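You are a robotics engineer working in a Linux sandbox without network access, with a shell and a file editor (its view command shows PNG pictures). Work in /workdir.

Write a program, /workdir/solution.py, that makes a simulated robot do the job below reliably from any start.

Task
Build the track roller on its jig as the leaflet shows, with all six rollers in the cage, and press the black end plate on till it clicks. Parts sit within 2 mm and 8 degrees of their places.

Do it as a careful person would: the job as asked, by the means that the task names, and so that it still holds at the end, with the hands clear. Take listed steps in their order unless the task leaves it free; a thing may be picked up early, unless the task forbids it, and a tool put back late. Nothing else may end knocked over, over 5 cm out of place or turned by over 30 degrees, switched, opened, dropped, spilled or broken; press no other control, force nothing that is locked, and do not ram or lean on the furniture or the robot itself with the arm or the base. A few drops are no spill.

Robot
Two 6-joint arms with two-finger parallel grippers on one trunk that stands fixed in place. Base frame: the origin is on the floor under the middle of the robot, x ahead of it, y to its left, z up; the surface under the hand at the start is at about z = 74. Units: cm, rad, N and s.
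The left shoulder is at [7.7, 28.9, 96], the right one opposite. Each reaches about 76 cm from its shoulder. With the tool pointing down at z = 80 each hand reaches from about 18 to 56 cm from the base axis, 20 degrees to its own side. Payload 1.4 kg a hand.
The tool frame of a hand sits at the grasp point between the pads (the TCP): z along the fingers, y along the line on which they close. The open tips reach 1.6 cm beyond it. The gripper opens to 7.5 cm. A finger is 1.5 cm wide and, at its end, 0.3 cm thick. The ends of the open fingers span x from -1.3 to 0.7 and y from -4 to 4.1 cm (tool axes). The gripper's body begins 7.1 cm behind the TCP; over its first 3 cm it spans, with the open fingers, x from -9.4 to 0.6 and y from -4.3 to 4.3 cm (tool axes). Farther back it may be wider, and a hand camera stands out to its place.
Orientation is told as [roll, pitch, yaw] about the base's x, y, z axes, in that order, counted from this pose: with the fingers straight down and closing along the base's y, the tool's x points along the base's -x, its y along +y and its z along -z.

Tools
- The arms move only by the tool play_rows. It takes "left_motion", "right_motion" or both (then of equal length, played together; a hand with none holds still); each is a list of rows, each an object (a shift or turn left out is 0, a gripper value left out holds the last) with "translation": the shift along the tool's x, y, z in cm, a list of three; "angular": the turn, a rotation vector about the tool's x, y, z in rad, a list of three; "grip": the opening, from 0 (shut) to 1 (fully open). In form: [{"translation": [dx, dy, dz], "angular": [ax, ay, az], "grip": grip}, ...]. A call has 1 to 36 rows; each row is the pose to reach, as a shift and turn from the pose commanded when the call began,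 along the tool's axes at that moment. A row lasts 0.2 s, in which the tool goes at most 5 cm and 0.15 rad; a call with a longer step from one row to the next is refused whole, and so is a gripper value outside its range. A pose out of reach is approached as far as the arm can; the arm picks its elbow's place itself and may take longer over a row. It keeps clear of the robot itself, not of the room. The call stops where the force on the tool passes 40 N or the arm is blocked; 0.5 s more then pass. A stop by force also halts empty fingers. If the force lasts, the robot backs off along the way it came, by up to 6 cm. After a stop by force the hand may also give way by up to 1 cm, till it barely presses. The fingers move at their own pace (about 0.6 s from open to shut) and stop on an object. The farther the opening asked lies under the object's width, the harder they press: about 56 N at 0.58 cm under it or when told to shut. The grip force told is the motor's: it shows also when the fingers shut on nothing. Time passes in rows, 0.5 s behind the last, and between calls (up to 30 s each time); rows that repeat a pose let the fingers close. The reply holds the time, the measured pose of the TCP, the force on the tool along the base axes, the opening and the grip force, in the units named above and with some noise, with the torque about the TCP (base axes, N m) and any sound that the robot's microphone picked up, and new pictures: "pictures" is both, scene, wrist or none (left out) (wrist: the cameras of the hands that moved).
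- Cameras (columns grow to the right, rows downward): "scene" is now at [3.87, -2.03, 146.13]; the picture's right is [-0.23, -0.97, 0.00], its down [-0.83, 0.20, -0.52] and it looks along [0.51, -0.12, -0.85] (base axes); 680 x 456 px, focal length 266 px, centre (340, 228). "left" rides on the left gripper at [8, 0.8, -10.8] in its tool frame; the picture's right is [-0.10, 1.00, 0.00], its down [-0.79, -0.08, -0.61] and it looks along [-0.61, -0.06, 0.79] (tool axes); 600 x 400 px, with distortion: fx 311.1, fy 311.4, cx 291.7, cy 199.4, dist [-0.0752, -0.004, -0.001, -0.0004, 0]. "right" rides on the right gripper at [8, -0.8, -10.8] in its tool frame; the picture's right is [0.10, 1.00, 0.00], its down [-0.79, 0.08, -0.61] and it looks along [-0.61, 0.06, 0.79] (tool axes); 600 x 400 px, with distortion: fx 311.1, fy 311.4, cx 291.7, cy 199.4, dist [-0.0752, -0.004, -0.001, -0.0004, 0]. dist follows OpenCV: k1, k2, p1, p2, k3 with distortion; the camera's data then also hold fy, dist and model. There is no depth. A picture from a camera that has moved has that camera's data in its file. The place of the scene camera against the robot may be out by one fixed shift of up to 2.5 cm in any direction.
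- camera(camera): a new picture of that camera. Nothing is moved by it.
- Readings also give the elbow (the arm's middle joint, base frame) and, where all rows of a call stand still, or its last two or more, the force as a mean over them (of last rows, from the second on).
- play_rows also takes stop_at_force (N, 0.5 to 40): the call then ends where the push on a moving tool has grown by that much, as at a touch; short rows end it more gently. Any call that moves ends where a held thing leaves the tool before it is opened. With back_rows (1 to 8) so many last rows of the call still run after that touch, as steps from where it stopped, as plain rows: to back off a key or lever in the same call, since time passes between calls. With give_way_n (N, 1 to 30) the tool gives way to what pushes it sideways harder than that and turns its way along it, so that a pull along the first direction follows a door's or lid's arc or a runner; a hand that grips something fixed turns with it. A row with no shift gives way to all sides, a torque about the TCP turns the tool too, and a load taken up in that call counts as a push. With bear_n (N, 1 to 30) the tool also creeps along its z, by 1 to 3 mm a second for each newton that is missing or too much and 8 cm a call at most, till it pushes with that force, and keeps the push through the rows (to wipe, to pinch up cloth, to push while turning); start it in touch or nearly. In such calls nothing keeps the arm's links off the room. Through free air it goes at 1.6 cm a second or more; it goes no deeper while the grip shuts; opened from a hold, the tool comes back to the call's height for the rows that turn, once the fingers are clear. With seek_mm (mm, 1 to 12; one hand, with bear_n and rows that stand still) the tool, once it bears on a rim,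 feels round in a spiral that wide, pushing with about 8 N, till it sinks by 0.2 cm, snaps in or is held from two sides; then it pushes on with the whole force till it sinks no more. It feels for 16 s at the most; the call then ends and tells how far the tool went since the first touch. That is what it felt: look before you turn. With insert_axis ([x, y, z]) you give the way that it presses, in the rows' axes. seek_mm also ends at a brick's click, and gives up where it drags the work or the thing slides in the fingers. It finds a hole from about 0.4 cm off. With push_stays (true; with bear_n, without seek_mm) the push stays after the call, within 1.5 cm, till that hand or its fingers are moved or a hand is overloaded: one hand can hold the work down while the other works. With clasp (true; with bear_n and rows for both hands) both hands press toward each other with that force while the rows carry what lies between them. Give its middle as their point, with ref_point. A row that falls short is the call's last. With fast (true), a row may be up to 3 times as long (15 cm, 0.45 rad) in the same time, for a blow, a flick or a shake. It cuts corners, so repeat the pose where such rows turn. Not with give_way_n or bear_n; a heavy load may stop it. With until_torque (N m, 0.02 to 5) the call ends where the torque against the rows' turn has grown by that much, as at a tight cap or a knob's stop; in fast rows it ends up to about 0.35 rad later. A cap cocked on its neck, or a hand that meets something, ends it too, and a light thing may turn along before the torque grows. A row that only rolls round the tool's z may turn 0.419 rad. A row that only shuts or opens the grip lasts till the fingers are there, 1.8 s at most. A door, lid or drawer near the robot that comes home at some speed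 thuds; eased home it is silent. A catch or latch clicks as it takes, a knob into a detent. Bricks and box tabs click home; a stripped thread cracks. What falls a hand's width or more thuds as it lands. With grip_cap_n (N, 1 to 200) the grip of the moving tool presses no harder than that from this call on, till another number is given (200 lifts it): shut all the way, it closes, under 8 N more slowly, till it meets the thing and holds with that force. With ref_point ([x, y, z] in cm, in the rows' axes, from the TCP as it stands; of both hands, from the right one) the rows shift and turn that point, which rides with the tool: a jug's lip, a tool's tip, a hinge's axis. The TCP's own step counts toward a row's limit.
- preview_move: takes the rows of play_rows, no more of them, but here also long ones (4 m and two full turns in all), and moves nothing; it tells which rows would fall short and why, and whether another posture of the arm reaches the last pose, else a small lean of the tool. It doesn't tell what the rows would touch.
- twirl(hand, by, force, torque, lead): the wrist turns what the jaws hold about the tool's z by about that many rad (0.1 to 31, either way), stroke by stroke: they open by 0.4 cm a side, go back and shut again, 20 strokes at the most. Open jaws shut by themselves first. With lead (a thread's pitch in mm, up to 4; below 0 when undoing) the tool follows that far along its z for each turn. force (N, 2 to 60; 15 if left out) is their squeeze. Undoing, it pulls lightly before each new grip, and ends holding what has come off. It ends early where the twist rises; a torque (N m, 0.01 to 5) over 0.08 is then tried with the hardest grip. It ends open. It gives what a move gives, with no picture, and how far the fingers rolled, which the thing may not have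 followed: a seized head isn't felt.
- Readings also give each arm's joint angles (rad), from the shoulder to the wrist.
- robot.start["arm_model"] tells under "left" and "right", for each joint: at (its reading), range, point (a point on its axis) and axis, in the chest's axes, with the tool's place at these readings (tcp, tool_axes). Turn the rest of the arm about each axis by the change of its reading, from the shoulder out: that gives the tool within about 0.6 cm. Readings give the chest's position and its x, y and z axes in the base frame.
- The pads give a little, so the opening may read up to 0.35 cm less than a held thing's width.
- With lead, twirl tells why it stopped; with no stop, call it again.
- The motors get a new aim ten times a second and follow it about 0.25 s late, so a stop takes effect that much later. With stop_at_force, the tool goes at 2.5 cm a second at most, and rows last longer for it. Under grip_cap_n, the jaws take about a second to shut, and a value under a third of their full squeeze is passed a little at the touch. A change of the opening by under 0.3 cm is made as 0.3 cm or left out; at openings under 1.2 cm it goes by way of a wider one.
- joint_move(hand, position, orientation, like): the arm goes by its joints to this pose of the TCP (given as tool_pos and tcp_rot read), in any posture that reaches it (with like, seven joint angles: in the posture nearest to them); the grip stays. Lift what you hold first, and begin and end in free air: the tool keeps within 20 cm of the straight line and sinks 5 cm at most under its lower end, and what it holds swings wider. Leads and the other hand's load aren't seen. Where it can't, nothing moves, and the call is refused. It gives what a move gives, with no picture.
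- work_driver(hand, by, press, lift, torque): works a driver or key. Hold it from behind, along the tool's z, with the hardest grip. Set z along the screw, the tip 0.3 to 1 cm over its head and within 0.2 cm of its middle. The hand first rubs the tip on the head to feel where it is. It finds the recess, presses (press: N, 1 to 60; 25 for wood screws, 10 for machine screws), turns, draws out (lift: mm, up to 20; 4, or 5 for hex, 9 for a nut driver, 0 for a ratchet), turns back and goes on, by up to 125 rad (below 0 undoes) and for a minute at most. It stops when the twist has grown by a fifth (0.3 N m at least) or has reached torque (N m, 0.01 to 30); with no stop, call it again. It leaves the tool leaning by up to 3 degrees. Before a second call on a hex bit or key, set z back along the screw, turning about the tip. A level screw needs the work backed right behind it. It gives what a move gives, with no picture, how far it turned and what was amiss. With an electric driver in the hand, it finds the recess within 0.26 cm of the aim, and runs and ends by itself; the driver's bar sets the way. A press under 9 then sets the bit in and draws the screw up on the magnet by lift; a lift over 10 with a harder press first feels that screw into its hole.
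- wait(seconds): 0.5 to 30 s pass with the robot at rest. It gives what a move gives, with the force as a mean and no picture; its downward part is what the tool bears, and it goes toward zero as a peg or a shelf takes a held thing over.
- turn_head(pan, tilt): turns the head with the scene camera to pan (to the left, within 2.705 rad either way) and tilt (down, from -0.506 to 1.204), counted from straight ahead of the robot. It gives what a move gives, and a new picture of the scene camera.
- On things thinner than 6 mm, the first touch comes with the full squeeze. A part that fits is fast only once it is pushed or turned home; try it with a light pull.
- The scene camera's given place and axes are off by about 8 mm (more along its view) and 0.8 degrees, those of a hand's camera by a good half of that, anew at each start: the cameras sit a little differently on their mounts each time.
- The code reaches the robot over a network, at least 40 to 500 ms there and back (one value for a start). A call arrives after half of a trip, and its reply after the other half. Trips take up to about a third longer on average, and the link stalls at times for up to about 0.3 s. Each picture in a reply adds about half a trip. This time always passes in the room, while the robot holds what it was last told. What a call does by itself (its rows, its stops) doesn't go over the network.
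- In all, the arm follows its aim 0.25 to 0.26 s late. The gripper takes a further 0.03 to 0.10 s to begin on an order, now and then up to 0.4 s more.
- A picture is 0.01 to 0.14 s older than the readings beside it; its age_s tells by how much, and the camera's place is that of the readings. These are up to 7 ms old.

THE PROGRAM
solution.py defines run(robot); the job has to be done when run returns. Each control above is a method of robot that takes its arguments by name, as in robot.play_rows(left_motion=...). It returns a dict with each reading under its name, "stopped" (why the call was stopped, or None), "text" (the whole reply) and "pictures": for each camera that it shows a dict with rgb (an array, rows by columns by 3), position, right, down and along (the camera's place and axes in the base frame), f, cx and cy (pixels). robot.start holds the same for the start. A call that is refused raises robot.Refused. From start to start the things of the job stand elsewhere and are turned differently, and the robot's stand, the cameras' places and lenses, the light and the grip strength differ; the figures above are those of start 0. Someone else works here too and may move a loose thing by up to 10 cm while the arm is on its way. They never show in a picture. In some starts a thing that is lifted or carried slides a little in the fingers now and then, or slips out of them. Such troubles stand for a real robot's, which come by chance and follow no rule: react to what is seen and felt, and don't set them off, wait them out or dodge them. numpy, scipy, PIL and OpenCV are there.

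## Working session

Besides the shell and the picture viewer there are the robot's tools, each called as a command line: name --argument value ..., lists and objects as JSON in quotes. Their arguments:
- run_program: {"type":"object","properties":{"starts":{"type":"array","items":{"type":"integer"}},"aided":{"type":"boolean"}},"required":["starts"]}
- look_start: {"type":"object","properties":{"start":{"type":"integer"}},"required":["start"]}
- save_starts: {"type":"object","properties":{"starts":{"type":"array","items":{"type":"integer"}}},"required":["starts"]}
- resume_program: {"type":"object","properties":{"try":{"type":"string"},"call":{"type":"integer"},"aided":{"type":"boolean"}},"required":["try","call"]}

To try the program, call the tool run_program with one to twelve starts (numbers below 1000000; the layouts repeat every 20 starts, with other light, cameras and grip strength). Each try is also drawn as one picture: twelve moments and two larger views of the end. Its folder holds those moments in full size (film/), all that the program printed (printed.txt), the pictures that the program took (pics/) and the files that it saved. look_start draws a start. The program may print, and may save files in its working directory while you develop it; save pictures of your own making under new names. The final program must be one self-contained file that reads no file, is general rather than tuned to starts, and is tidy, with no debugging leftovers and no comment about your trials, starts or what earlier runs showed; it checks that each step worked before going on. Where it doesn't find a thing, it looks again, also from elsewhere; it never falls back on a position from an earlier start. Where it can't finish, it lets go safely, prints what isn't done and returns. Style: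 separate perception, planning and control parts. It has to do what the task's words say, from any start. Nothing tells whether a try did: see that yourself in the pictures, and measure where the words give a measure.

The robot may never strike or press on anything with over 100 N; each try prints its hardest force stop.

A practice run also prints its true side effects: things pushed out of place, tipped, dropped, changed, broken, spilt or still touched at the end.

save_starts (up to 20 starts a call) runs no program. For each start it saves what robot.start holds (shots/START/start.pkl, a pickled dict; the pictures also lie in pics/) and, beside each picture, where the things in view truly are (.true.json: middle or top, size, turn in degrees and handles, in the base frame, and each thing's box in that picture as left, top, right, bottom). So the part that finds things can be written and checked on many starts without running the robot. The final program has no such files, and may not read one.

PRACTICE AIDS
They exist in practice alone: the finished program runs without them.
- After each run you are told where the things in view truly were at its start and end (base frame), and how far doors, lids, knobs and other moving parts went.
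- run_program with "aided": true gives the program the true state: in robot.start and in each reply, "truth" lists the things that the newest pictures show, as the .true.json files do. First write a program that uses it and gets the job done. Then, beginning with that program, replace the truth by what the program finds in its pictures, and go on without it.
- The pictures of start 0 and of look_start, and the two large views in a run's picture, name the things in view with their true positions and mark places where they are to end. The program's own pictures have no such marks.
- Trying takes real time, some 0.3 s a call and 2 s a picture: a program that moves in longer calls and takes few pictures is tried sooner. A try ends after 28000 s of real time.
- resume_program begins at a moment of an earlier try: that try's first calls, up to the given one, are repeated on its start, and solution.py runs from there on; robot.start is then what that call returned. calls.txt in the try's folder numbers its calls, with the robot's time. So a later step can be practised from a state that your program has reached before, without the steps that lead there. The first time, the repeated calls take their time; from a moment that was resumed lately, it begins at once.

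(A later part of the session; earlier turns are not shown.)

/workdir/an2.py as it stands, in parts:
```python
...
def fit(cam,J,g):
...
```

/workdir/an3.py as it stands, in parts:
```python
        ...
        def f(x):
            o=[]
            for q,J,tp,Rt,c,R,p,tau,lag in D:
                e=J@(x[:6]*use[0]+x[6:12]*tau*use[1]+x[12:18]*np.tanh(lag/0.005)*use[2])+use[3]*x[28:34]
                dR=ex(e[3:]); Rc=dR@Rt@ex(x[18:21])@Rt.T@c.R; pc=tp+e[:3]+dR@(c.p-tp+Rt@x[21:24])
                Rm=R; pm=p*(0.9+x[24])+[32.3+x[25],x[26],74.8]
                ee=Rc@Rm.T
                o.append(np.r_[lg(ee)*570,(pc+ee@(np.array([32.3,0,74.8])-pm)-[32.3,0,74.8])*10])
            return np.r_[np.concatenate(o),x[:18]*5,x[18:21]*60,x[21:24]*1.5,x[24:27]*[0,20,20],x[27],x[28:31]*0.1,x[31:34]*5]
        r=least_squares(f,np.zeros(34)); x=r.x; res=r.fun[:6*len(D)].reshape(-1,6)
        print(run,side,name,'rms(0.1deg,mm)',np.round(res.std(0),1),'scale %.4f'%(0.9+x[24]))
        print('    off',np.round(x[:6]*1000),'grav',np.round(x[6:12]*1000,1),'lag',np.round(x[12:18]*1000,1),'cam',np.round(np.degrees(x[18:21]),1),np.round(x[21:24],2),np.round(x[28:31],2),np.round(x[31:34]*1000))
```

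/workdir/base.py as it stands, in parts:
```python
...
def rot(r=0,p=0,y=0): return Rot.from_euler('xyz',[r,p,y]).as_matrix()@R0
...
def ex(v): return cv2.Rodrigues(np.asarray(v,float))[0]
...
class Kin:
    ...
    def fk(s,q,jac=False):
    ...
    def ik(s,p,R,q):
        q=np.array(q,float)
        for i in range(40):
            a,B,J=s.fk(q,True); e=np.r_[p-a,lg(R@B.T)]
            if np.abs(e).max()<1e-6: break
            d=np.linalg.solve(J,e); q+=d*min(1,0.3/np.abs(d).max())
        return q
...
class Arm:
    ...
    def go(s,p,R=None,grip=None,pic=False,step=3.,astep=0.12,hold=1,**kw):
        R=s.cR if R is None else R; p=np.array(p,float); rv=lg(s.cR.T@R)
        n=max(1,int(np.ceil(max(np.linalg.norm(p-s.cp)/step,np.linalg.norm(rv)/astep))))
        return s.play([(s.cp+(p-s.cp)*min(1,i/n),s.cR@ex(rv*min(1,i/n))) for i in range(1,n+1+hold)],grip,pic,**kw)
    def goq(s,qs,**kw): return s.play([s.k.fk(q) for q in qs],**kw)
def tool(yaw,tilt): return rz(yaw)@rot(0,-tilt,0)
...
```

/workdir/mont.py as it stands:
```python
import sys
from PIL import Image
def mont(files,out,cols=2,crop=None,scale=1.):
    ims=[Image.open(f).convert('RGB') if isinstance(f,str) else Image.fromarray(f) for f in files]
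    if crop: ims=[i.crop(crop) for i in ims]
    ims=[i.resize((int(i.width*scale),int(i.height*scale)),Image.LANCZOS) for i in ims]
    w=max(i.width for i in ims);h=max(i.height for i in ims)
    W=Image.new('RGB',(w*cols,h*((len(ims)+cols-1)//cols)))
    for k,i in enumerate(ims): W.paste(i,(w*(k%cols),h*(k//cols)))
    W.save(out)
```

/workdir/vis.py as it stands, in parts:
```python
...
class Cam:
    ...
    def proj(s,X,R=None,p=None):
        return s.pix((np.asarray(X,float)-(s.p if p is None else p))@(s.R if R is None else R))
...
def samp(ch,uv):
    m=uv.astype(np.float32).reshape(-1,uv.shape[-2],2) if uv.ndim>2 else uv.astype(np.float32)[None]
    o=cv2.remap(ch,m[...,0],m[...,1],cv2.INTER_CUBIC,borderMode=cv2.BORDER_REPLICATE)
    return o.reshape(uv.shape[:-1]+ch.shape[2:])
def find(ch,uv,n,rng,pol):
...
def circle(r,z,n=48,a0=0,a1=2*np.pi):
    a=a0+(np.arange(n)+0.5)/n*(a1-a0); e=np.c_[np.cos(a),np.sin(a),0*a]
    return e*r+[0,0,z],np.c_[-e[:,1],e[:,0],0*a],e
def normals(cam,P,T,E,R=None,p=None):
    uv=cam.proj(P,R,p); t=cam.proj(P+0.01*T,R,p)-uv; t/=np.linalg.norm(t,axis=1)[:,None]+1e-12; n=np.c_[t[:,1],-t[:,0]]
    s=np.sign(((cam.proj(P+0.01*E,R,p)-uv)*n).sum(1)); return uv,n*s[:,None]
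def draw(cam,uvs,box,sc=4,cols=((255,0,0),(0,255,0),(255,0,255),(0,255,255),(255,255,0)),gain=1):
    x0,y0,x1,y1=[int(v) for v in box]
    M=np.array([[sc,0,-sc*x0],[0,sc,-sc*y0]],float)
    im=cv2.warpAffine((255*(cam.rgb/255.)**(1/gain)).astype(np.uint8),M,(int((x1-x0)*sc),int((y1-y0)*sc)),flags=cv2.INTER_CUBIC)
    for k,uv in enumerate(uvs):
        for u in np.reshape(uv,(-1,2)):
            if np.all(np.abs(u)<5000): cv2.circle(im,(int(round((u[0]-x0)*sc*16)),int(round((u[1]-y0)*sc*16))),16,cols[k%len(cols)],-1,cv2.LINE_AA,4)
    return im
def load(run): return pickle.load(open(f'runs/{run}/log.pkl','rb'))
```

View /workdir/a.png

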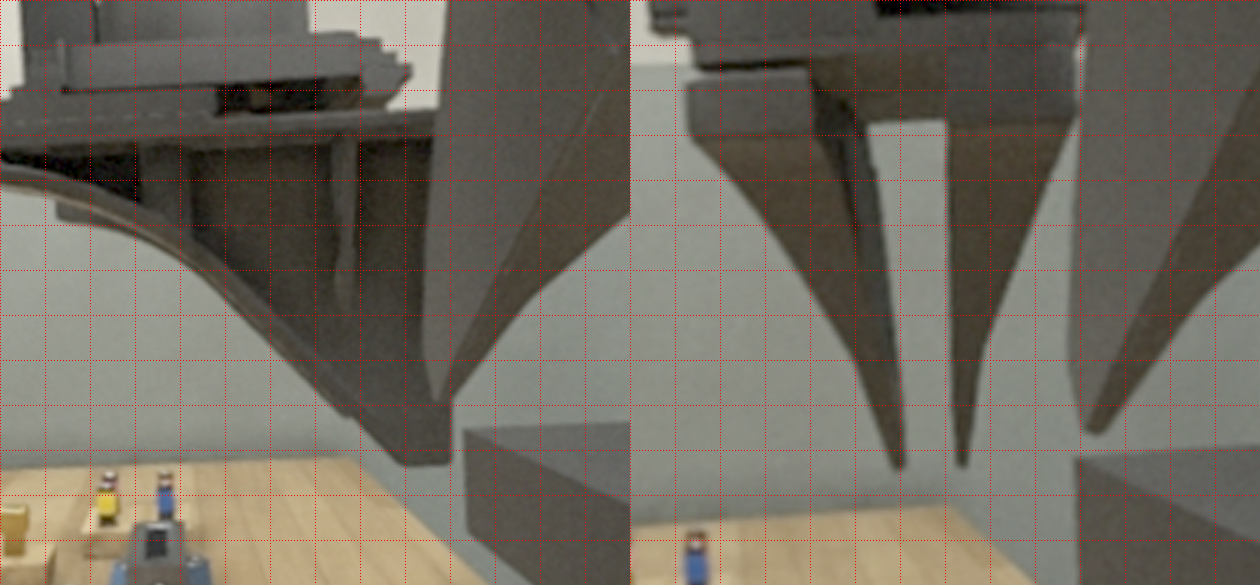

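```bash
cd /workdir; sed -i 's/x\[24:27\]\*\[0,20,20\]/x[24:27]*[0,0.01,0.01]/; s/,(.off+grav+const.,\[1,1,0,1\])//; s/np.round(x\[28:31\],2),np.round(x\[31:34\]\*1000))/np.round(x[25:27],2))/' an3.py; sed -i 's/(pc+ee@(np.array(\[32.3,0,74.8\])-pm)-\[32.3,0,74.8\])\*10/(pc+ee@(-p*(0.9+x[24]))-[32.3+x[25],x[26],74.8])*10/' an3.py; python3 an3.py
```

```text
006_start2 right off rms(0.1deg,mm) [3.7 4.3 2.2 0.9 0.9 1.1] scale 0.8850
    off [ 3. -1. 13. -1.  9. 25.] grav [ 0. -0.  0. -0. -0. -0.] lag [-0. -0. -0.  0. -0. -0.] cam [-0.  -0.5 -0.4] [0.05 0.23 0.31] [ 1.16 -1.51]
006_start2 right off+grav rms(0.1deg,mm) [3.8 4.1 2.2 0.9 1.  1.1] scale 0.8867
    off [ 1. 10. -7.  1.  9. 27.] grav [ -0.   -0.4   2.1   0.8 -12.4 122.5] lag [ 0.  0.  0. -0.  0.  0.] cam [ 0.  -0.5 -0.6] [0.05 0.18 0.25] [ 1.35 -1.42]
006_start2 right off+grav+lag rms(0.1deg,mm) [3.4 4.2 1.7 0.8 0.8 1.1] scale 0.8839
    off [ -2.  10. -27.   0.   9.  17.] grav [ -0.    0.    5.4  -2.4 -18.6 172.5] lag [-4.1 -1.9 -1.  -2.5 -1.4 -1.6] cam [-0.1 -0.5 -0.2] [0.03 0.29 0.26] [ 1.44 -1.42]
006_start2 left off rms(0.1deg,mm) [5.  5.7 1.5 1.  0.9 1. ] scale 0.8953
    off [ 15.  -2.   9. -55.  37.  26.] grav [-0.  0. -0.  0. -0. -0.] lag [ 0.  0.  0. -0.  0. -0.] cam [-0.1  0.1  0.4] [ 0.61 -0.12 -1.09] [ 2.59 -1.74]
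006_start2 left off+grav rms(0.1deg,mm) [2.9 4.8 1.4 1.8 1.4 1.7] scale 0.8862
    off [ 11. -31. -43. -45.  39.  34.] grav [  0.    2.5   8.5  27.8  -1.7 -10.8] lag [-0. -0.  0. -0.  0.  0.] cam [0.1 0.  1.1] [ 0.55 -0.01 -0.43] [ 2.72 -1.64]
006_start2 left off+grav+lag rms(0.1deg,mm) [3.1 4.4 1.  1.6 1.4 1.8] scale 0.8855
    off [ 11. -32. -47. -46.  40.  19.] grav [  0.    2.9   8.9  30.  -14.9 115.9] lag [-2.6 -0.7 -1.6 -0.3 -3.2 -1.1] cam [0.1 0.  0.3] [ 0.58 -0.21 -0.47] [ 2.75 -1.65]
006_start22 right off rms(0.1deg,mm) [3.5 4.4 1.9 0.9 0.8 1. ] scale 0.8839
    off [ 1. -0. 14. -2.  6.  4.] grav [ 0.  0. -0.  0.  0. -0.] lag [ 0.  0. -0.  0.  0. -0.] cam [-0.3 -0.2  0.1] [ 0.61 -0.33 -1.03] [ 1.31 -1.43]
006_start22 right off+grav rms(0.1deg,mm) [3.6 4.1 1.9 0.9 1.  1.1] scale 0.8858
    off [ -2.   4. -13.   2.   5.   7.] grav [  0.    0.    3.3   4.6 -10.1 205.2] lag [-0. -0. -0.  0. -0. -0.] cam [-0.2 -0.2 -0.2] [ 0.62 -0.4  -1.  ] [ 1.5  -1.37]
006_start22 right off+grav+lag rms(0.1deg,mm) [3.  4.1 1.  0.7 0.8 1.1] scale 0.8814
    off [ -5.   6. -40.   2.   6.  -3.] grav [ -0.    0.5   7.8   0.1 -14.3 237.5] lag [-4.5 -2.7 -1.3 -3.  -0.8 -1.8] cam [-0.3 -0.2  0.2] [ 0.58 -0.28 -0.97] [ 1.62 -1.35]
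006_start22 left off rms(0.1deg,mm) [5.1 6.7 1.5 1.1 0.9 1.1] scale 0.8938
    off [ 17.  -1.   6. -51.  37.  32.] grav [-0. -0. -0.  0.  0. -0.] lag [-0. -0.  0.  0. -0. -0.] cam [ 0.1 -0.2  0.5] [-0.03  0.   -0.59] [ 2.33 -1.75]
006_start22 left off+grav rms(0.1deg,mm) [3.2 5.8 1.3 1.9 1.4 1.8] scale 0.8835
    off [ 12. -30. -53. -43.  39.  40.] grav [-0.   2.6 10.1 27.2 -5.8 -7.9] lag [-0.  0.  0.  0. -0.  0.] cam [ 0.3 -0.2  1.2] [-0.1   0.1   0.06] [ 2.45 -1.64]
006_start22 left off+grav+lag rms(0.1deg,mm) [3.3 5.4 1.  1.7 1.5 2. ] scale 0.8831
    off [ 13. -34. -56. -46.  40.  22.] grav [ -0.    3.1  11.1  29.9 -17.8 114.6] lag [-2.4 -1.7 -3.3 -1.3 -3.2 -1. ] cam [ 0.3 -0.2  0.1] [-0.06 -0.14 -0.02] [ 2.43 -1.63]
```

```bash
cd /workdir; cat > an5.py <<'E'
from vis import *
from mont import mont
g0,F=pickle.load(open('F.pkl','rb')); V=[]
for run in ('006_start2','006_start22'):
    for n,k,d in load(run)[1:]:
        if d['tag'] in('jig','jig2'): V.append((run,d,Cam(d['pictures'][d['side']])))
def model(g,cp):
    a,b,rb,hb,wx,wy,rw,zw,th,gr=g; s=np.linspace(-0.92,0.92,30); P=[];T=[];E=[];pol=[];kind=[]
    for e,t,u,v in (((1,0,0),(0,1,0),a,b),((-1,0,0),(0,1,0),a,b),((0,1,0),(1,0,0),b,a),((0,-1,0),(1,0,0),b,a)):
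        e=np.array(e,float);t=np.array(t,float); near=cp@e>u
        P.append(e*(u+gr*near)+np.outer(s*v,t)); T.append(np.tile(t,(30,1))); E.append(np.tile(e,(30,1))); kind+=[0]*30
    p,t,e=circle(rb,0,60); far=((p-cp)*e).sum(1)>0; p[far,2]=hb; P.append(p);T.append(t);E.append(e); kind+=[1]*60
    for sx in(-1,1):
        for sy in (-1,1):
            p,t,e=circle(rw,0,24); p=p+[sx*wx,sy*wy,0]; far=((p-cp)*e).sum(1)>0; p[far,2]=zw; P.append(p);T.append(t);E.append(e); kind+=[2]*24
    return np.vstack(P),np.vstack(T),np.vstack(E),np.array(kind)
def meas(cam,R,p,g,rng):
    ch=cam.img[...,2]-0.62*cam.img[...,0]
    P,T,E,k=model(g,p); pol=np.where(k==1,1,-1); uv,n=normals(cam,P,T,E,R,p); off,st=find(ch,uv,n,rng,pol)
    o2,s2=find(cam.img[...,0].copy(),uv,n,rng,pol); off=np.where(k==2,o2,off); st=np.where(k==2,s2,st)
    e=uv+n*off[:,None]; sg=np.where(k==0,-1,1)[:,None]
    ins=samp(cam.img,e+n*sg*2.5); out=samp(cam.img,e-n*sg*3)
    ok=(st>5)&(ins[:,2]>1.3*ins[:,0])&(np.where(k==0,out.sum(1)>70,True))
    return e,n,ok,k
def lin(cam,R,p,g,e,n):
    P=model(g,p)[0]; r=((cam.proj(P,R,p)-e)*n).sum(1)
    G=np.stack([((cam.proj(P+d,R,p)-e)*n).sum(1)-r for d in np.eye(3)*1e-4],1)/1e-4
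    Jg=np.stack([((cam.proj(model(g+d,p)[0],R,p)-e)*n).sum(1)-r for d in np.eye(len(g))*1e-5],1)/1e-5
    return r,np.c_[np.cross(P,G),G],Jg
def step(R,p,x): D=ex(-x[:3]); return D@R,D@(p-x[3:])
sc=0.885
g=np.array([5.2*sc,5.866*sc,2.455*sc,1.35*sc,3.55,4.15,0.95,0.1,0.8,0]); S=[[f[0],f[1]*sc] for f in F]
for it,rng in enumerate((4,4,3,2,2,2,2,2)):
    H=np.eye(len(g))*1e-3; H[0,0]=1e9; b=np.zeros(len(g)); B=[]; allr=[]
    for (run,d,c),(R,p) in zip(V,S):
        e,n,ok,k=meas(c,R,p,g,rng); r,J,Jg=lin(c,R,p,g,e,n); w=ok/(1+(r/(0.2*rng))**2); allr.append(np.c_[r,k][ok])
        A=np.linalg.inv(J.T@(J*w[:,None])); C=J.T@(Jg*w[:,None]); u=J.T@(w*r)
        H+=Jg.T@(Jg*w[:,None])-C.T@A@C; b+=Jg.T@(w*r)-C.T@A@u; B.append((A,C,u))
    dg=-np.linalg.solve(H,b); g=g+dg
    S=[step(R,p,-A@(u+C@dg)) for (R,p),(A,C,u) in zip(S,B)]
    allr=np.vstack(allr); print(g,[np.round(np.median(np.abs(allr[allr[:,1]==k,0])),2) for k in range(3)])
dd=[]
for (run,d,c),(R,p) in zip(V,S):
    e,n,ok,k=meas(c,R,p,g,2); r,J,Jg=lin(c,R,p,g,e,n); o=[]
    for m in (k==0,k<2,k==2):
        w=m*ok/(1+(r/0.4)**2); x=-np.linalg.solve(J.T@(J*w[:,None]),J.T@(w*r)); o.append(np.r_[np.degrees(x[:3]),10*x[3:]])
    dd.append(o)
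print(np.median(np.abs(dd),0)*1.48)
pickle.dump((g,[(R,p/0.9) for R,p in S]),open('F2.pkl','wb'))
E
python3 an5.py; sed -i 's/F.pkl/F2.pkl/' an3.py; python3 an3.py | grep rms
```

```text
[4.602 5.204 2.195 1.154 3.537 4.146 0.869 0.168 0.8   0.051] [np.float64(0.08), np.float64(0.2), np.float64(1.0)]
[4.602 5.206 2.201 1.139 3.541 4.15  0.863 0.173 0.8   0.062] [np.float64(0.09), np.float64(0.15), np.float64(0.24)]
[4.602 5.207 2.202 1.136 3.542 4.151 0.862 0.175 0.8   0.064] [np.float64(0.11), np.float64(0.14), np.float64(0.22)]
[4.602 5.207 2.202 1.136 3.541 4.151 0.862 0.176 0.8   0.064] [np.float64(0.11), np.float64(0.14), np.float64(0.21)]
[4.602 5.207 2.202 1.136 3.541 4.151 0.862 0.177 0.8   0.064] [np.float64(0.11), np.float64(0.14), np.float64(0.22)]
[4.602 5.206 2.202 1.136 3.541 4.15  0.862 0.177 0.8   0.064] [np.float64(0.11), np.float64(0.13), np.float64(0.21)]
[4.602 5.207 2.202 1.136 3.541 4.15  0.862 0.177 0.8   0.064] [np.float64(0.11), np.float64(0.13), np.float64(0.21)]
[4.602 5.207 2.202 1.136 3.541 4.15  0.862 0.177 0.8   0.064] [np.float64(0.11), np.float64(0.13), np.float64(0.21)]
[[0.169 0.132 0.048 0.136 0.132 0.233]
 [0.085 0.084 0.027 0.045 0.05  0.135]
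 [0.179 0.187 0.036 0.12  0.129 0.363]]
006_start2 right off rms(0.1deg,mm) [3.1 3.6 2.  1.  0.9 1. ] scale 0.8894
006_start2 right off+grav rms(0.1deg,mm) [3.2 3.3 2.  0.9 1.  1.1] scale 0.8902
006_start2 right off+grav+lag rms(0.1deg,mm) [3.1 3.2 1.4 0.8 0.8 1. ] scale 0.8876
006_start2 left off rms(0.1deg,mm) [3.6 3.9 1.5 1.  0.9 0.9] scale 0.9026
006_start2 left off+grav rms(0.1deg,mm) [2.2 3.6 1.5 1.3 1.1 1.1] scale 0.8994
006_start2 left off+grav+lag rms(0.1deg,mm) [2.2 3.4 1.  1.1 0.9 1.2] scale 0.8975
006_start22 right off rms(0.1deg,mm) [2.8 3.5 1.8 0.9 0.8 0.9] scale 0.8888
006_start22 right off+grav rms(0.1deg,mm) [2.9 3.3 1.8 0.8 0.9 1. ] scale 0.8904
006_start22 right off+grav+lag rms(0.1deg,mm) [2.7 3.1 0.7 0.6 0.8 0.9] scale 0.8862
006_start22 left off rms(0.1deg,mm) [3.6 4.4 1.7 1.  0.9 0.9] scale 0.9013
006_start22 left off+grav rms(0.1deg,mm) [2.3 4.1 1.6 1.3 1.1 1.2] scale 0.8974
006_start22 left off+grav+lag rms(0.1deg,mm) [2.4 4.  1.1 1.1 1.  1.3] scale 0.8961
```

```bash
cd /workdir; cat > e5.py <<'E'
def main(r):
    A=Arm(r,'right'); rng=np.random.default_rng(0)
    A.go([34,-1.5,88],tool(0.7,0.15)); A.go([37.5,1.5,82],tool(0.7,0.15))
    q0=A.cq.copy(); ds=np.array([8,28,17,16,14,19])/1000; dk=np.array([4,20,10,8,10,14])/1000
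    def osc(q,per,a0,a1,n,sg):
        return [q+ds*sg*(a0+(a1-a0)*i/n)*np.cos(2*np.pi*i/per) for i in range(n)]+[q,q]
    alt=np.array([1,1,-1,1,1,1]); one=np.ones(6)
    P={'A':lambda q:osc(q,4,1.5,0.6,32,alt),'B':lambda q:osc(q,2,2.2,0.6,32,alt*np.array([1,1,1,1,.8,.8])),'C':lambda q:osc(q,3,1.8,0.6,32,alt),
       'D':lambda q:osc(q,4,1.6,0.4,12,alt),'E':lambda q:[q-alt*(ds+0.02)]*2+[q-alt*0.02+alt*(0.02+dk)*t for t in (0.3,0.6,0.8,0.9,1,1)],
       'F':lambda q:osc(q,2,2.2,0.6,12,alt*np.array([1,1,1,1,.8,.8]))}
    for k,f in P.items():
        for i in range(9):
            q=q0+rng.uniform(-1,1,6)*0.006
            r.tag=k
            try: A.goq([q]+f(q),pic=True)
            except r.Refused as e: print(k,e); break
            r.log[-1][2]['goal']=q
E
cat base.py e5.py > solution.py
```

```text
(no output)
```

run_program --starts '[2]' --aided true

```text
start 2: the program ran to its end; ended at 309 s after 56 calls; force stops 0; side effects: none; picture: runs/008_start2/film.png
truly, at the start (base frame, cm): flanged inner race middle [23.1, -4.2, 75.8], turned 9.0 degrees; brass cage middle [27.1, 9.2, 74.9], turned 0.0 degrees; steel tyre middle [43.6, 14.6, 75.2], turned -7.0 degrees; bearing roller middle [50.3, 5.2, 75.0], turned -9.0 degrees; bearing roller middle [46.6, -4.9, 75.0], turned 47.0 degrees; bearing roller middle [45.8, -12.5, 75.0], turned 32.0 degrees; bearing roller middle [38.8, 5.4, 74.6], turned -12.0 degrees; bearing roller middle [40.1, -20.6, 75.0], turned 65.0 degrees; bearing roller middle [44.1, -23.7, 75.0], turned 18.0 degrees; black end plate middle [44.7, 1.2, 74.4], turned -108.0 degrees; red hose plug middle [28.4, 46.9, 74.7], turned -180.0 degrees; red steel type middle [34.9, -34.7, 77.0], turned 0.0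 degrees; yellow hose plug middle [37.4, 44.9, 74.7], turned -180.0 degrees; blue steel type middle [34.9, -61.3, 77.0], turned 0.0 degrees; green hose plug middle [23.9, 33.9, 74.7], turned -180.0 degrees; white steel type middle [39.7, -34.7, 77.0], turned -180.0 degrees
truly, at the end (base frame, cm): flanged inner race middle [23.1, -4.2, 75.8], turned 9.0 degrees; brass cage middle [27.1, 9.2, 74.9], turned 0.0 degrees; steel tyre middle [43.6, 14.6, 75.2], turned -7.0 degrees; bearing roller middle [50.3, 5.2, 75.0], turned -9.0 degrees; bearing roller middle [46.6, -4.9, 75.0], turned 47.0 degrees; bearing roller middle [45.8, -12.5, 75.0], turned 32.0 degrees; bearing roller middle [38.8, 5.4, 74.6], turned -12.0 degrees; black end plate middle [44.7, 1.2, 74.4], turned -108.0 degrees; roller block middle [32.3, -15.0, 74.6], turned -90.0 degrees; leaflet middle [63.9, 3.0, 87.3], turned -94.0 degrees; red hose plug middle [28.4, 46.9, 74.7], turned -180.0 degrees; yellow hose plug middle [37.4, 44.9, 74.7], turned -180.0 degrees; green hose plug middle [23.9, 33.9, 74.7], turned -180.0 degrees; blue hose plug middle [32.9, 31.4, 74.7], turned -180.0 degrees; hose chart middle [65.7, 52.5, 87.3], turned -90.0 degrees
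```

```bash
cd /workdir; cat > an6.py <<'E'
from vis import *
import an2,sys
L=load(sys.argv[1]); side='right'; K=Kin(L[0][2],side); g=np.array([4.6,5.2,2.2,1.15]); J=np.array([33.5,-1.5,74.8])
D=[d for n,k,d in L[1:] if 'goal' in d]; rows=[]
for d in D:
    c=Cam(d['pictures'][side]); R,p,res,ok=an2.fit(c,J,g); tp=np.array(d[side+'_tool_pos']); dR=R@c.R.T
    true=J+p+dR@(tp-c.p); gp=K.fk(d['goal'])[0]; q=K.ik(tp,rot(*d[side+'_tcp_rot']),d['goal'])
    rows.append((d['tag'],(tp-gp)*10,(true-tp)*10,(q-d['goal'])*1000))
m=np.mean([r[2] for r in rows],0); np.set_printoptions(precision=2)
for k in dict.fromkeys(r[0] for r in rows):
    a=np.array([r[1] for r in rows if r[0]==k]); b=np.array([r[2] for r in rows if r[0]==k])-m; q=np.array([r[3] for r in rows if r[0]==k])
    print(k,'read-goal',a.mean(0),a.std(0),'true-read',b.mean(0),b.std(0),'true sd',(a+b).std(0),'\n   q',np.round(q.mean(0),1),np.round(q.std(0),1))
E
python3 an6.py 008_start2; cat runs/008_start2/printed.txt
```

```text
A read-goal [-1.1  -0.76 -1.41] [0.53 0.59 1.02] true-read [2.53 2.17 3.69] [0.36 0.31 0.35] true sd [0.46 0.82 1.08] 
   q [0.6 1.8 2.7 0.8 0.1 0. ] [1.  2.4 2.3 0.5 1.  0.7]
B read-goal [-1.64 -1.4  -3.63] [0.95 0.69 1.42] true-read [2.54 1.94 3.7 ] [0.27 0.23 0.14] true sd [0.86 0.87 1.48] 
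   q [ 0.8  5.6  5.4 -1.6  1.6  1.9] [1.  2.1 5.7 3.6 1.5 1.6]
C read-goal [-1.51 -1.17 -3.19] [0.61 0.42 1.04] true-read [-7.55 -3.49  1.35] [28.39 15.14  6.59] true sd [28.08 15.    6.32] 
   q [1.  6.6 1.8 1.6 1.6 1.5] [1.3 2.3 2.7 2.6 0.8 1.1]
D read-goal [-1.37 -1.46 -2.49] [0.76 0.9  1.48] true-read [3.29 3.83 1.84] [2.51 4.97 5.52] true sd [2.55 5.05 5.93] 
   q [-0.2  2.8  5.6 -0.8 -0.   0.1] [1.2 2.5 4.1 2.1 1.  1.3]
E read-goal [-0.33 -1.88  0.21] [0.47 0.46 0.47] true-read [ -2.93  -6.76 -14.29] [14.05 15.17 52.74] true sd [13.88 14.99 52.4 ] 
   q [-2.9 -5.8  9.5 -2.9 -1.3 -0.7] [1.5 1.5 2.3 2.7 2.5 2.6]
F read-goal [-1.49 -1.42 -4.05] [0.85 0.86 1.9 ] true-read [2.12 2.32 3.71] [0.28 0.37 0.11] true sd [0.83 1.09 1.96] 
   q [0.6 8.1 2.6 0.2 1.7 1.3] [1.8 3.2 4.2 3.5 2.1 2.5]
```

```bash
cd /workdir; cat > an7.py <<'E'
from vis import *
from mont import mont
from scipy.optimize import minimize
g,F=pickle.load(open('F2.pkl','rb')); V=[]
for run in ('006_start2','006_start22'):
    for n,k,d in load(run)[1:]:
        if d['tag'] in('jig','jig2'): V.append(Cam(d['pictures'][d['side']]))
for c,(R,p) in zip(V,F):
    c.R=R;c.p=p*0.9+[0,0,0.8]; l=np.log(c.img+25); c.gx=cv2.Sobel(l,-1,1,0,ksize=1); c.gy=cv2.Sobel(l,-1,0,1,ksize=1)
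    c.fm=cv2.dilate(cv2.morphologyEx((c.img.max(2)<60).astype(np.uint8),cv2.MORPH_OPEN,np.ones((9,9))),np.ones((9,9))); c.fm[:150]=0
def ev(c,X,rs,zs,half=None):
    a=np.linspace(0,2*np.pi,40,endpoint=False); e=np.c_[np.cos(a),np.sin(a),0*a]; t=np.c_[-e[:,1],e[:,0],0*a]
    P=X+rs[...,None,None]*e+zs[...,None,None]*np.array([0,0,1.]); uv=c.proj(P); T=c.proj(P+0.01*t)-uv; T/=np.linalg.norm(T,axis=-1,keepdims=True)
    g=samp(c.gx,uv)*T[...,1:]-samp(c.gy,uv)*T[...,:1]; return np.minimum(np.linalg.norm(g,axis=-1),0.6).mean(-1)
J=np.array([33.5,-1.5,0]); out=[]
for name,X,cir in (('pin',J,[(2.2,1.95)]),('race',[23.1,-4.2,0],[(2.6,0.3),(0.78,3.7)]),('cage',[27.1,9.2,0],[(2.25,0.3),(1.1,0.3)]),('tyre',[43.6,14.6,0],[(2.95,2.3),(2.33,2.3)]),('plate',[44.7,1.2,0],[(2.6,0.8),(1.55,0.8),(1.75,0.8)]),('roller',[46.6,-4.9,0],[(0.57,1.97)])):
    X=np.array(X,float)-J; cir=np.array(cir)
    S=[c for c in V if np.all(np.abs(c.proj(X+[0,0,1])-[300,140])<[250,105]) and np.linalg.norm(c.p-X)<33 and not c.fm[tuple(np.array(c.proj(X+[0,0,1])[::-1],int))]]
    if name!='pin':
      for sp in (0.15,0.03):
        G=[X+[a*sp,b*sp,0] for a in range(-5,6) for b in range(-5,6)]
        X=max(G,key=lambda x:sum(ev(c,x,cir[:,0],cir[:,1]).sum() for c in S[::2]))
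    rs,zs=np.meshgrid(np.arange(0.2,3.2,0.025),np.arange(4.2,-0.3,-0.025)); A=sum(ev(c,X,rs,zs) for c in S)/len(S)
    print(name,len(S),X+J)
    from scipy.ndimage import maximum_filter
    pk=np.argwhere((A==maximum_filter(A,5))&(A>0.45*A.max())); pk=sorted(pk,key=lambda i:-A[tuple(i)])[:9]; print('   ',[(round(float(rs[tuple(i)]),2),round(float(zs[tuple(i)]),2),round(float(A[tuple(i)]),2)) for i in pk])
    im=cv2.applyColorMap((255*A/A.max()).astype(np.uint8),cv2.COLORMAP_INFERNO)[...,::-1]; im=cv2.resize(im,None,fx=2,fy=2); im[16::80,::4]=255; im[::4,64::80]=255; out.append(im)
mont(out,'a.png',6)
E
time python3 an7.py
```

```text
pin 71 [33.5 -1.5  0. ]
    [(2.25, 1.92, 0.54), (0.32, 3.85, 0.54), (0.47, 3.52, 0.47), (2.27, 0.97, 0.39), (0.47, 2.0, 0.36), (0.32, 3.12, 0.29), (0.47, 2.92, 0.29)]
race 36 [22.65 -4.23  0.  ]
    [(0.47, 3.62, 0.57), (0.75, 3.7, 0.48), (0.57, 3.4, 0.47), (2.6, 0.45, 0.46), (0.6, 3.97, 0.42), (0.87, 3.05, 0.42), (1.02, 2.95, 0.42), (0.32, 3.32, 0.4), (0.77, 2.82, 0.39)]
cage 29 [26.74  9.32  0.  ]
    [(1.12, 0.25, 0.45), (2.3, 0.22, 0.4), (2.32, 0.12, 0.4), (0.2, 1.1, 0.29), (0.3, 1.3, 0.28), (0.2, 1.82, 0.26), (2.17, 1.8, 0.26), (1.35, 0.87, 0.26), (1.3, 1.37, 0.26)]
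tyre 3 [43.36 14.69  0.  ]
    [(2.35, 2.3, 0.55), (2.95, 2.3, 0.49), (2.87, 2.4, 0.44), (2.72, 1.97, 0.36), (2.57, 2.6, 0.35), (2.92, 0.02, 0.34), (2.15, 2.6, 0.3), (1.97, 2.87, 0.28), (1.82, 2.95, 0.27)]
plate 16 [44.55  1.2   0.  ]
    [(1.47, 0.8, 0.58), (1.72, 0.85, 0.57), (2.6, 0.77, 0.53), (1.6, 1.02, 0.52), (0.9, 0.75, 0.51), (0.75, 0.4, 0.49), (2.72, 0.37, 0.46), (0.28, 1.92, 0.41), (1.02, -0.1, 0.41)]
roller 21 [46.48 -4.84  0.  ]
    [(0.57, 1.95, 0.38), (0.2, 1.62, 0.37), (0.6, 0.07, 0.27), (0.6, 1.32, 0.21), (0.2, -0.23, 0.21), (0.6, 1.55, 0.2), (0.25, 4.2, 0.2)]
real	0m27.346s
user	0m27.028s
sys	0m2.912s
```

View /workdir/a.png

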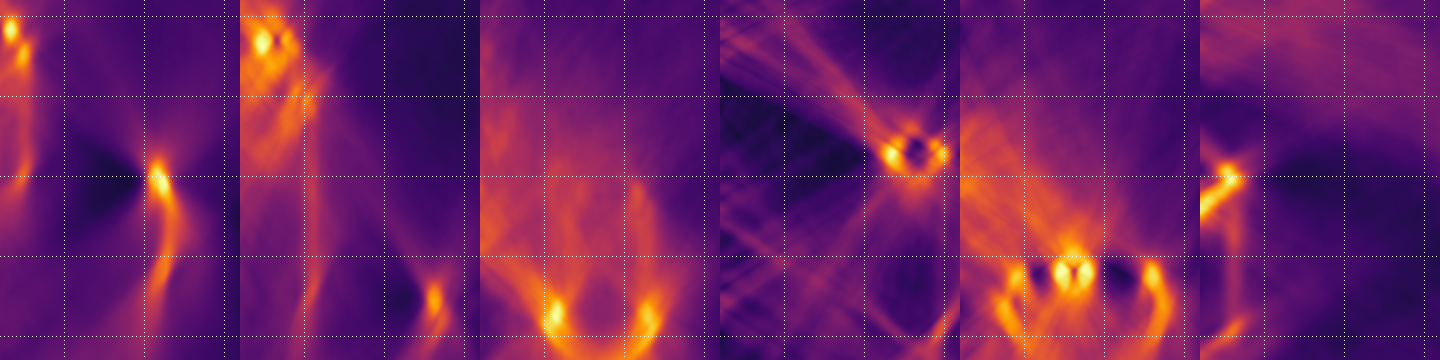

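```bash
cd /workdir; cat > an8.py <<'E'
from vis import *
from mont import mont
def getp(run,side,k):
    D=[d for n,_,d in load(run)[1:] if d.get('pictures') and side in d['pictures']]; return D[k]
out=[]
for run,side,k in (('007_start2','right',5),('007_start2','left',5)):
    d=getp(run,side,k); c=Cam(d['pictures'][side]); R=rot(*d[side+'_tcp_rot']); p=np.array(d[side+'_tool_pos']); w=d[side+'_width']
    print(np.round(R.T@(c.p-p),2),R.T@c.R)
    for s in (-1,1):
        y=s*w/2; segs=[((0.6,y,1.6),(0.6,y,-3)),((0.6,y,1.6),(-0.5,y,1.6)),((-0.5,y,1.6),(-4.8,y,-2.7)),((0.6,y+s*0.3,1.6),(0.6,y+s*0.75,-0.9))]
        U=[c.proj(np.linspace(a,b,12)@R.T+p) for a,b in segs]; u=U[0][0]
        out.append(draw(c,U,(u[0]-30,u[1]-25,u[0]+30,u[1]+75),6,gain=2))
mont(out,'a.png',4)
E
python3 an8.py
```

```text
[  8.07  -0.77 -10.81] [[ 0.097 -0.788 -0.608]
 [ 0.995  0.076  0.061]
 [-0.002 -0.611  0.792]]
[  7.92   0.76 -10.88] [[-0.097 -0.788 -0.608]
 [ 0.995 -0.077 -0.06 ]
 [ 0.    -0.611  0.792]]
```

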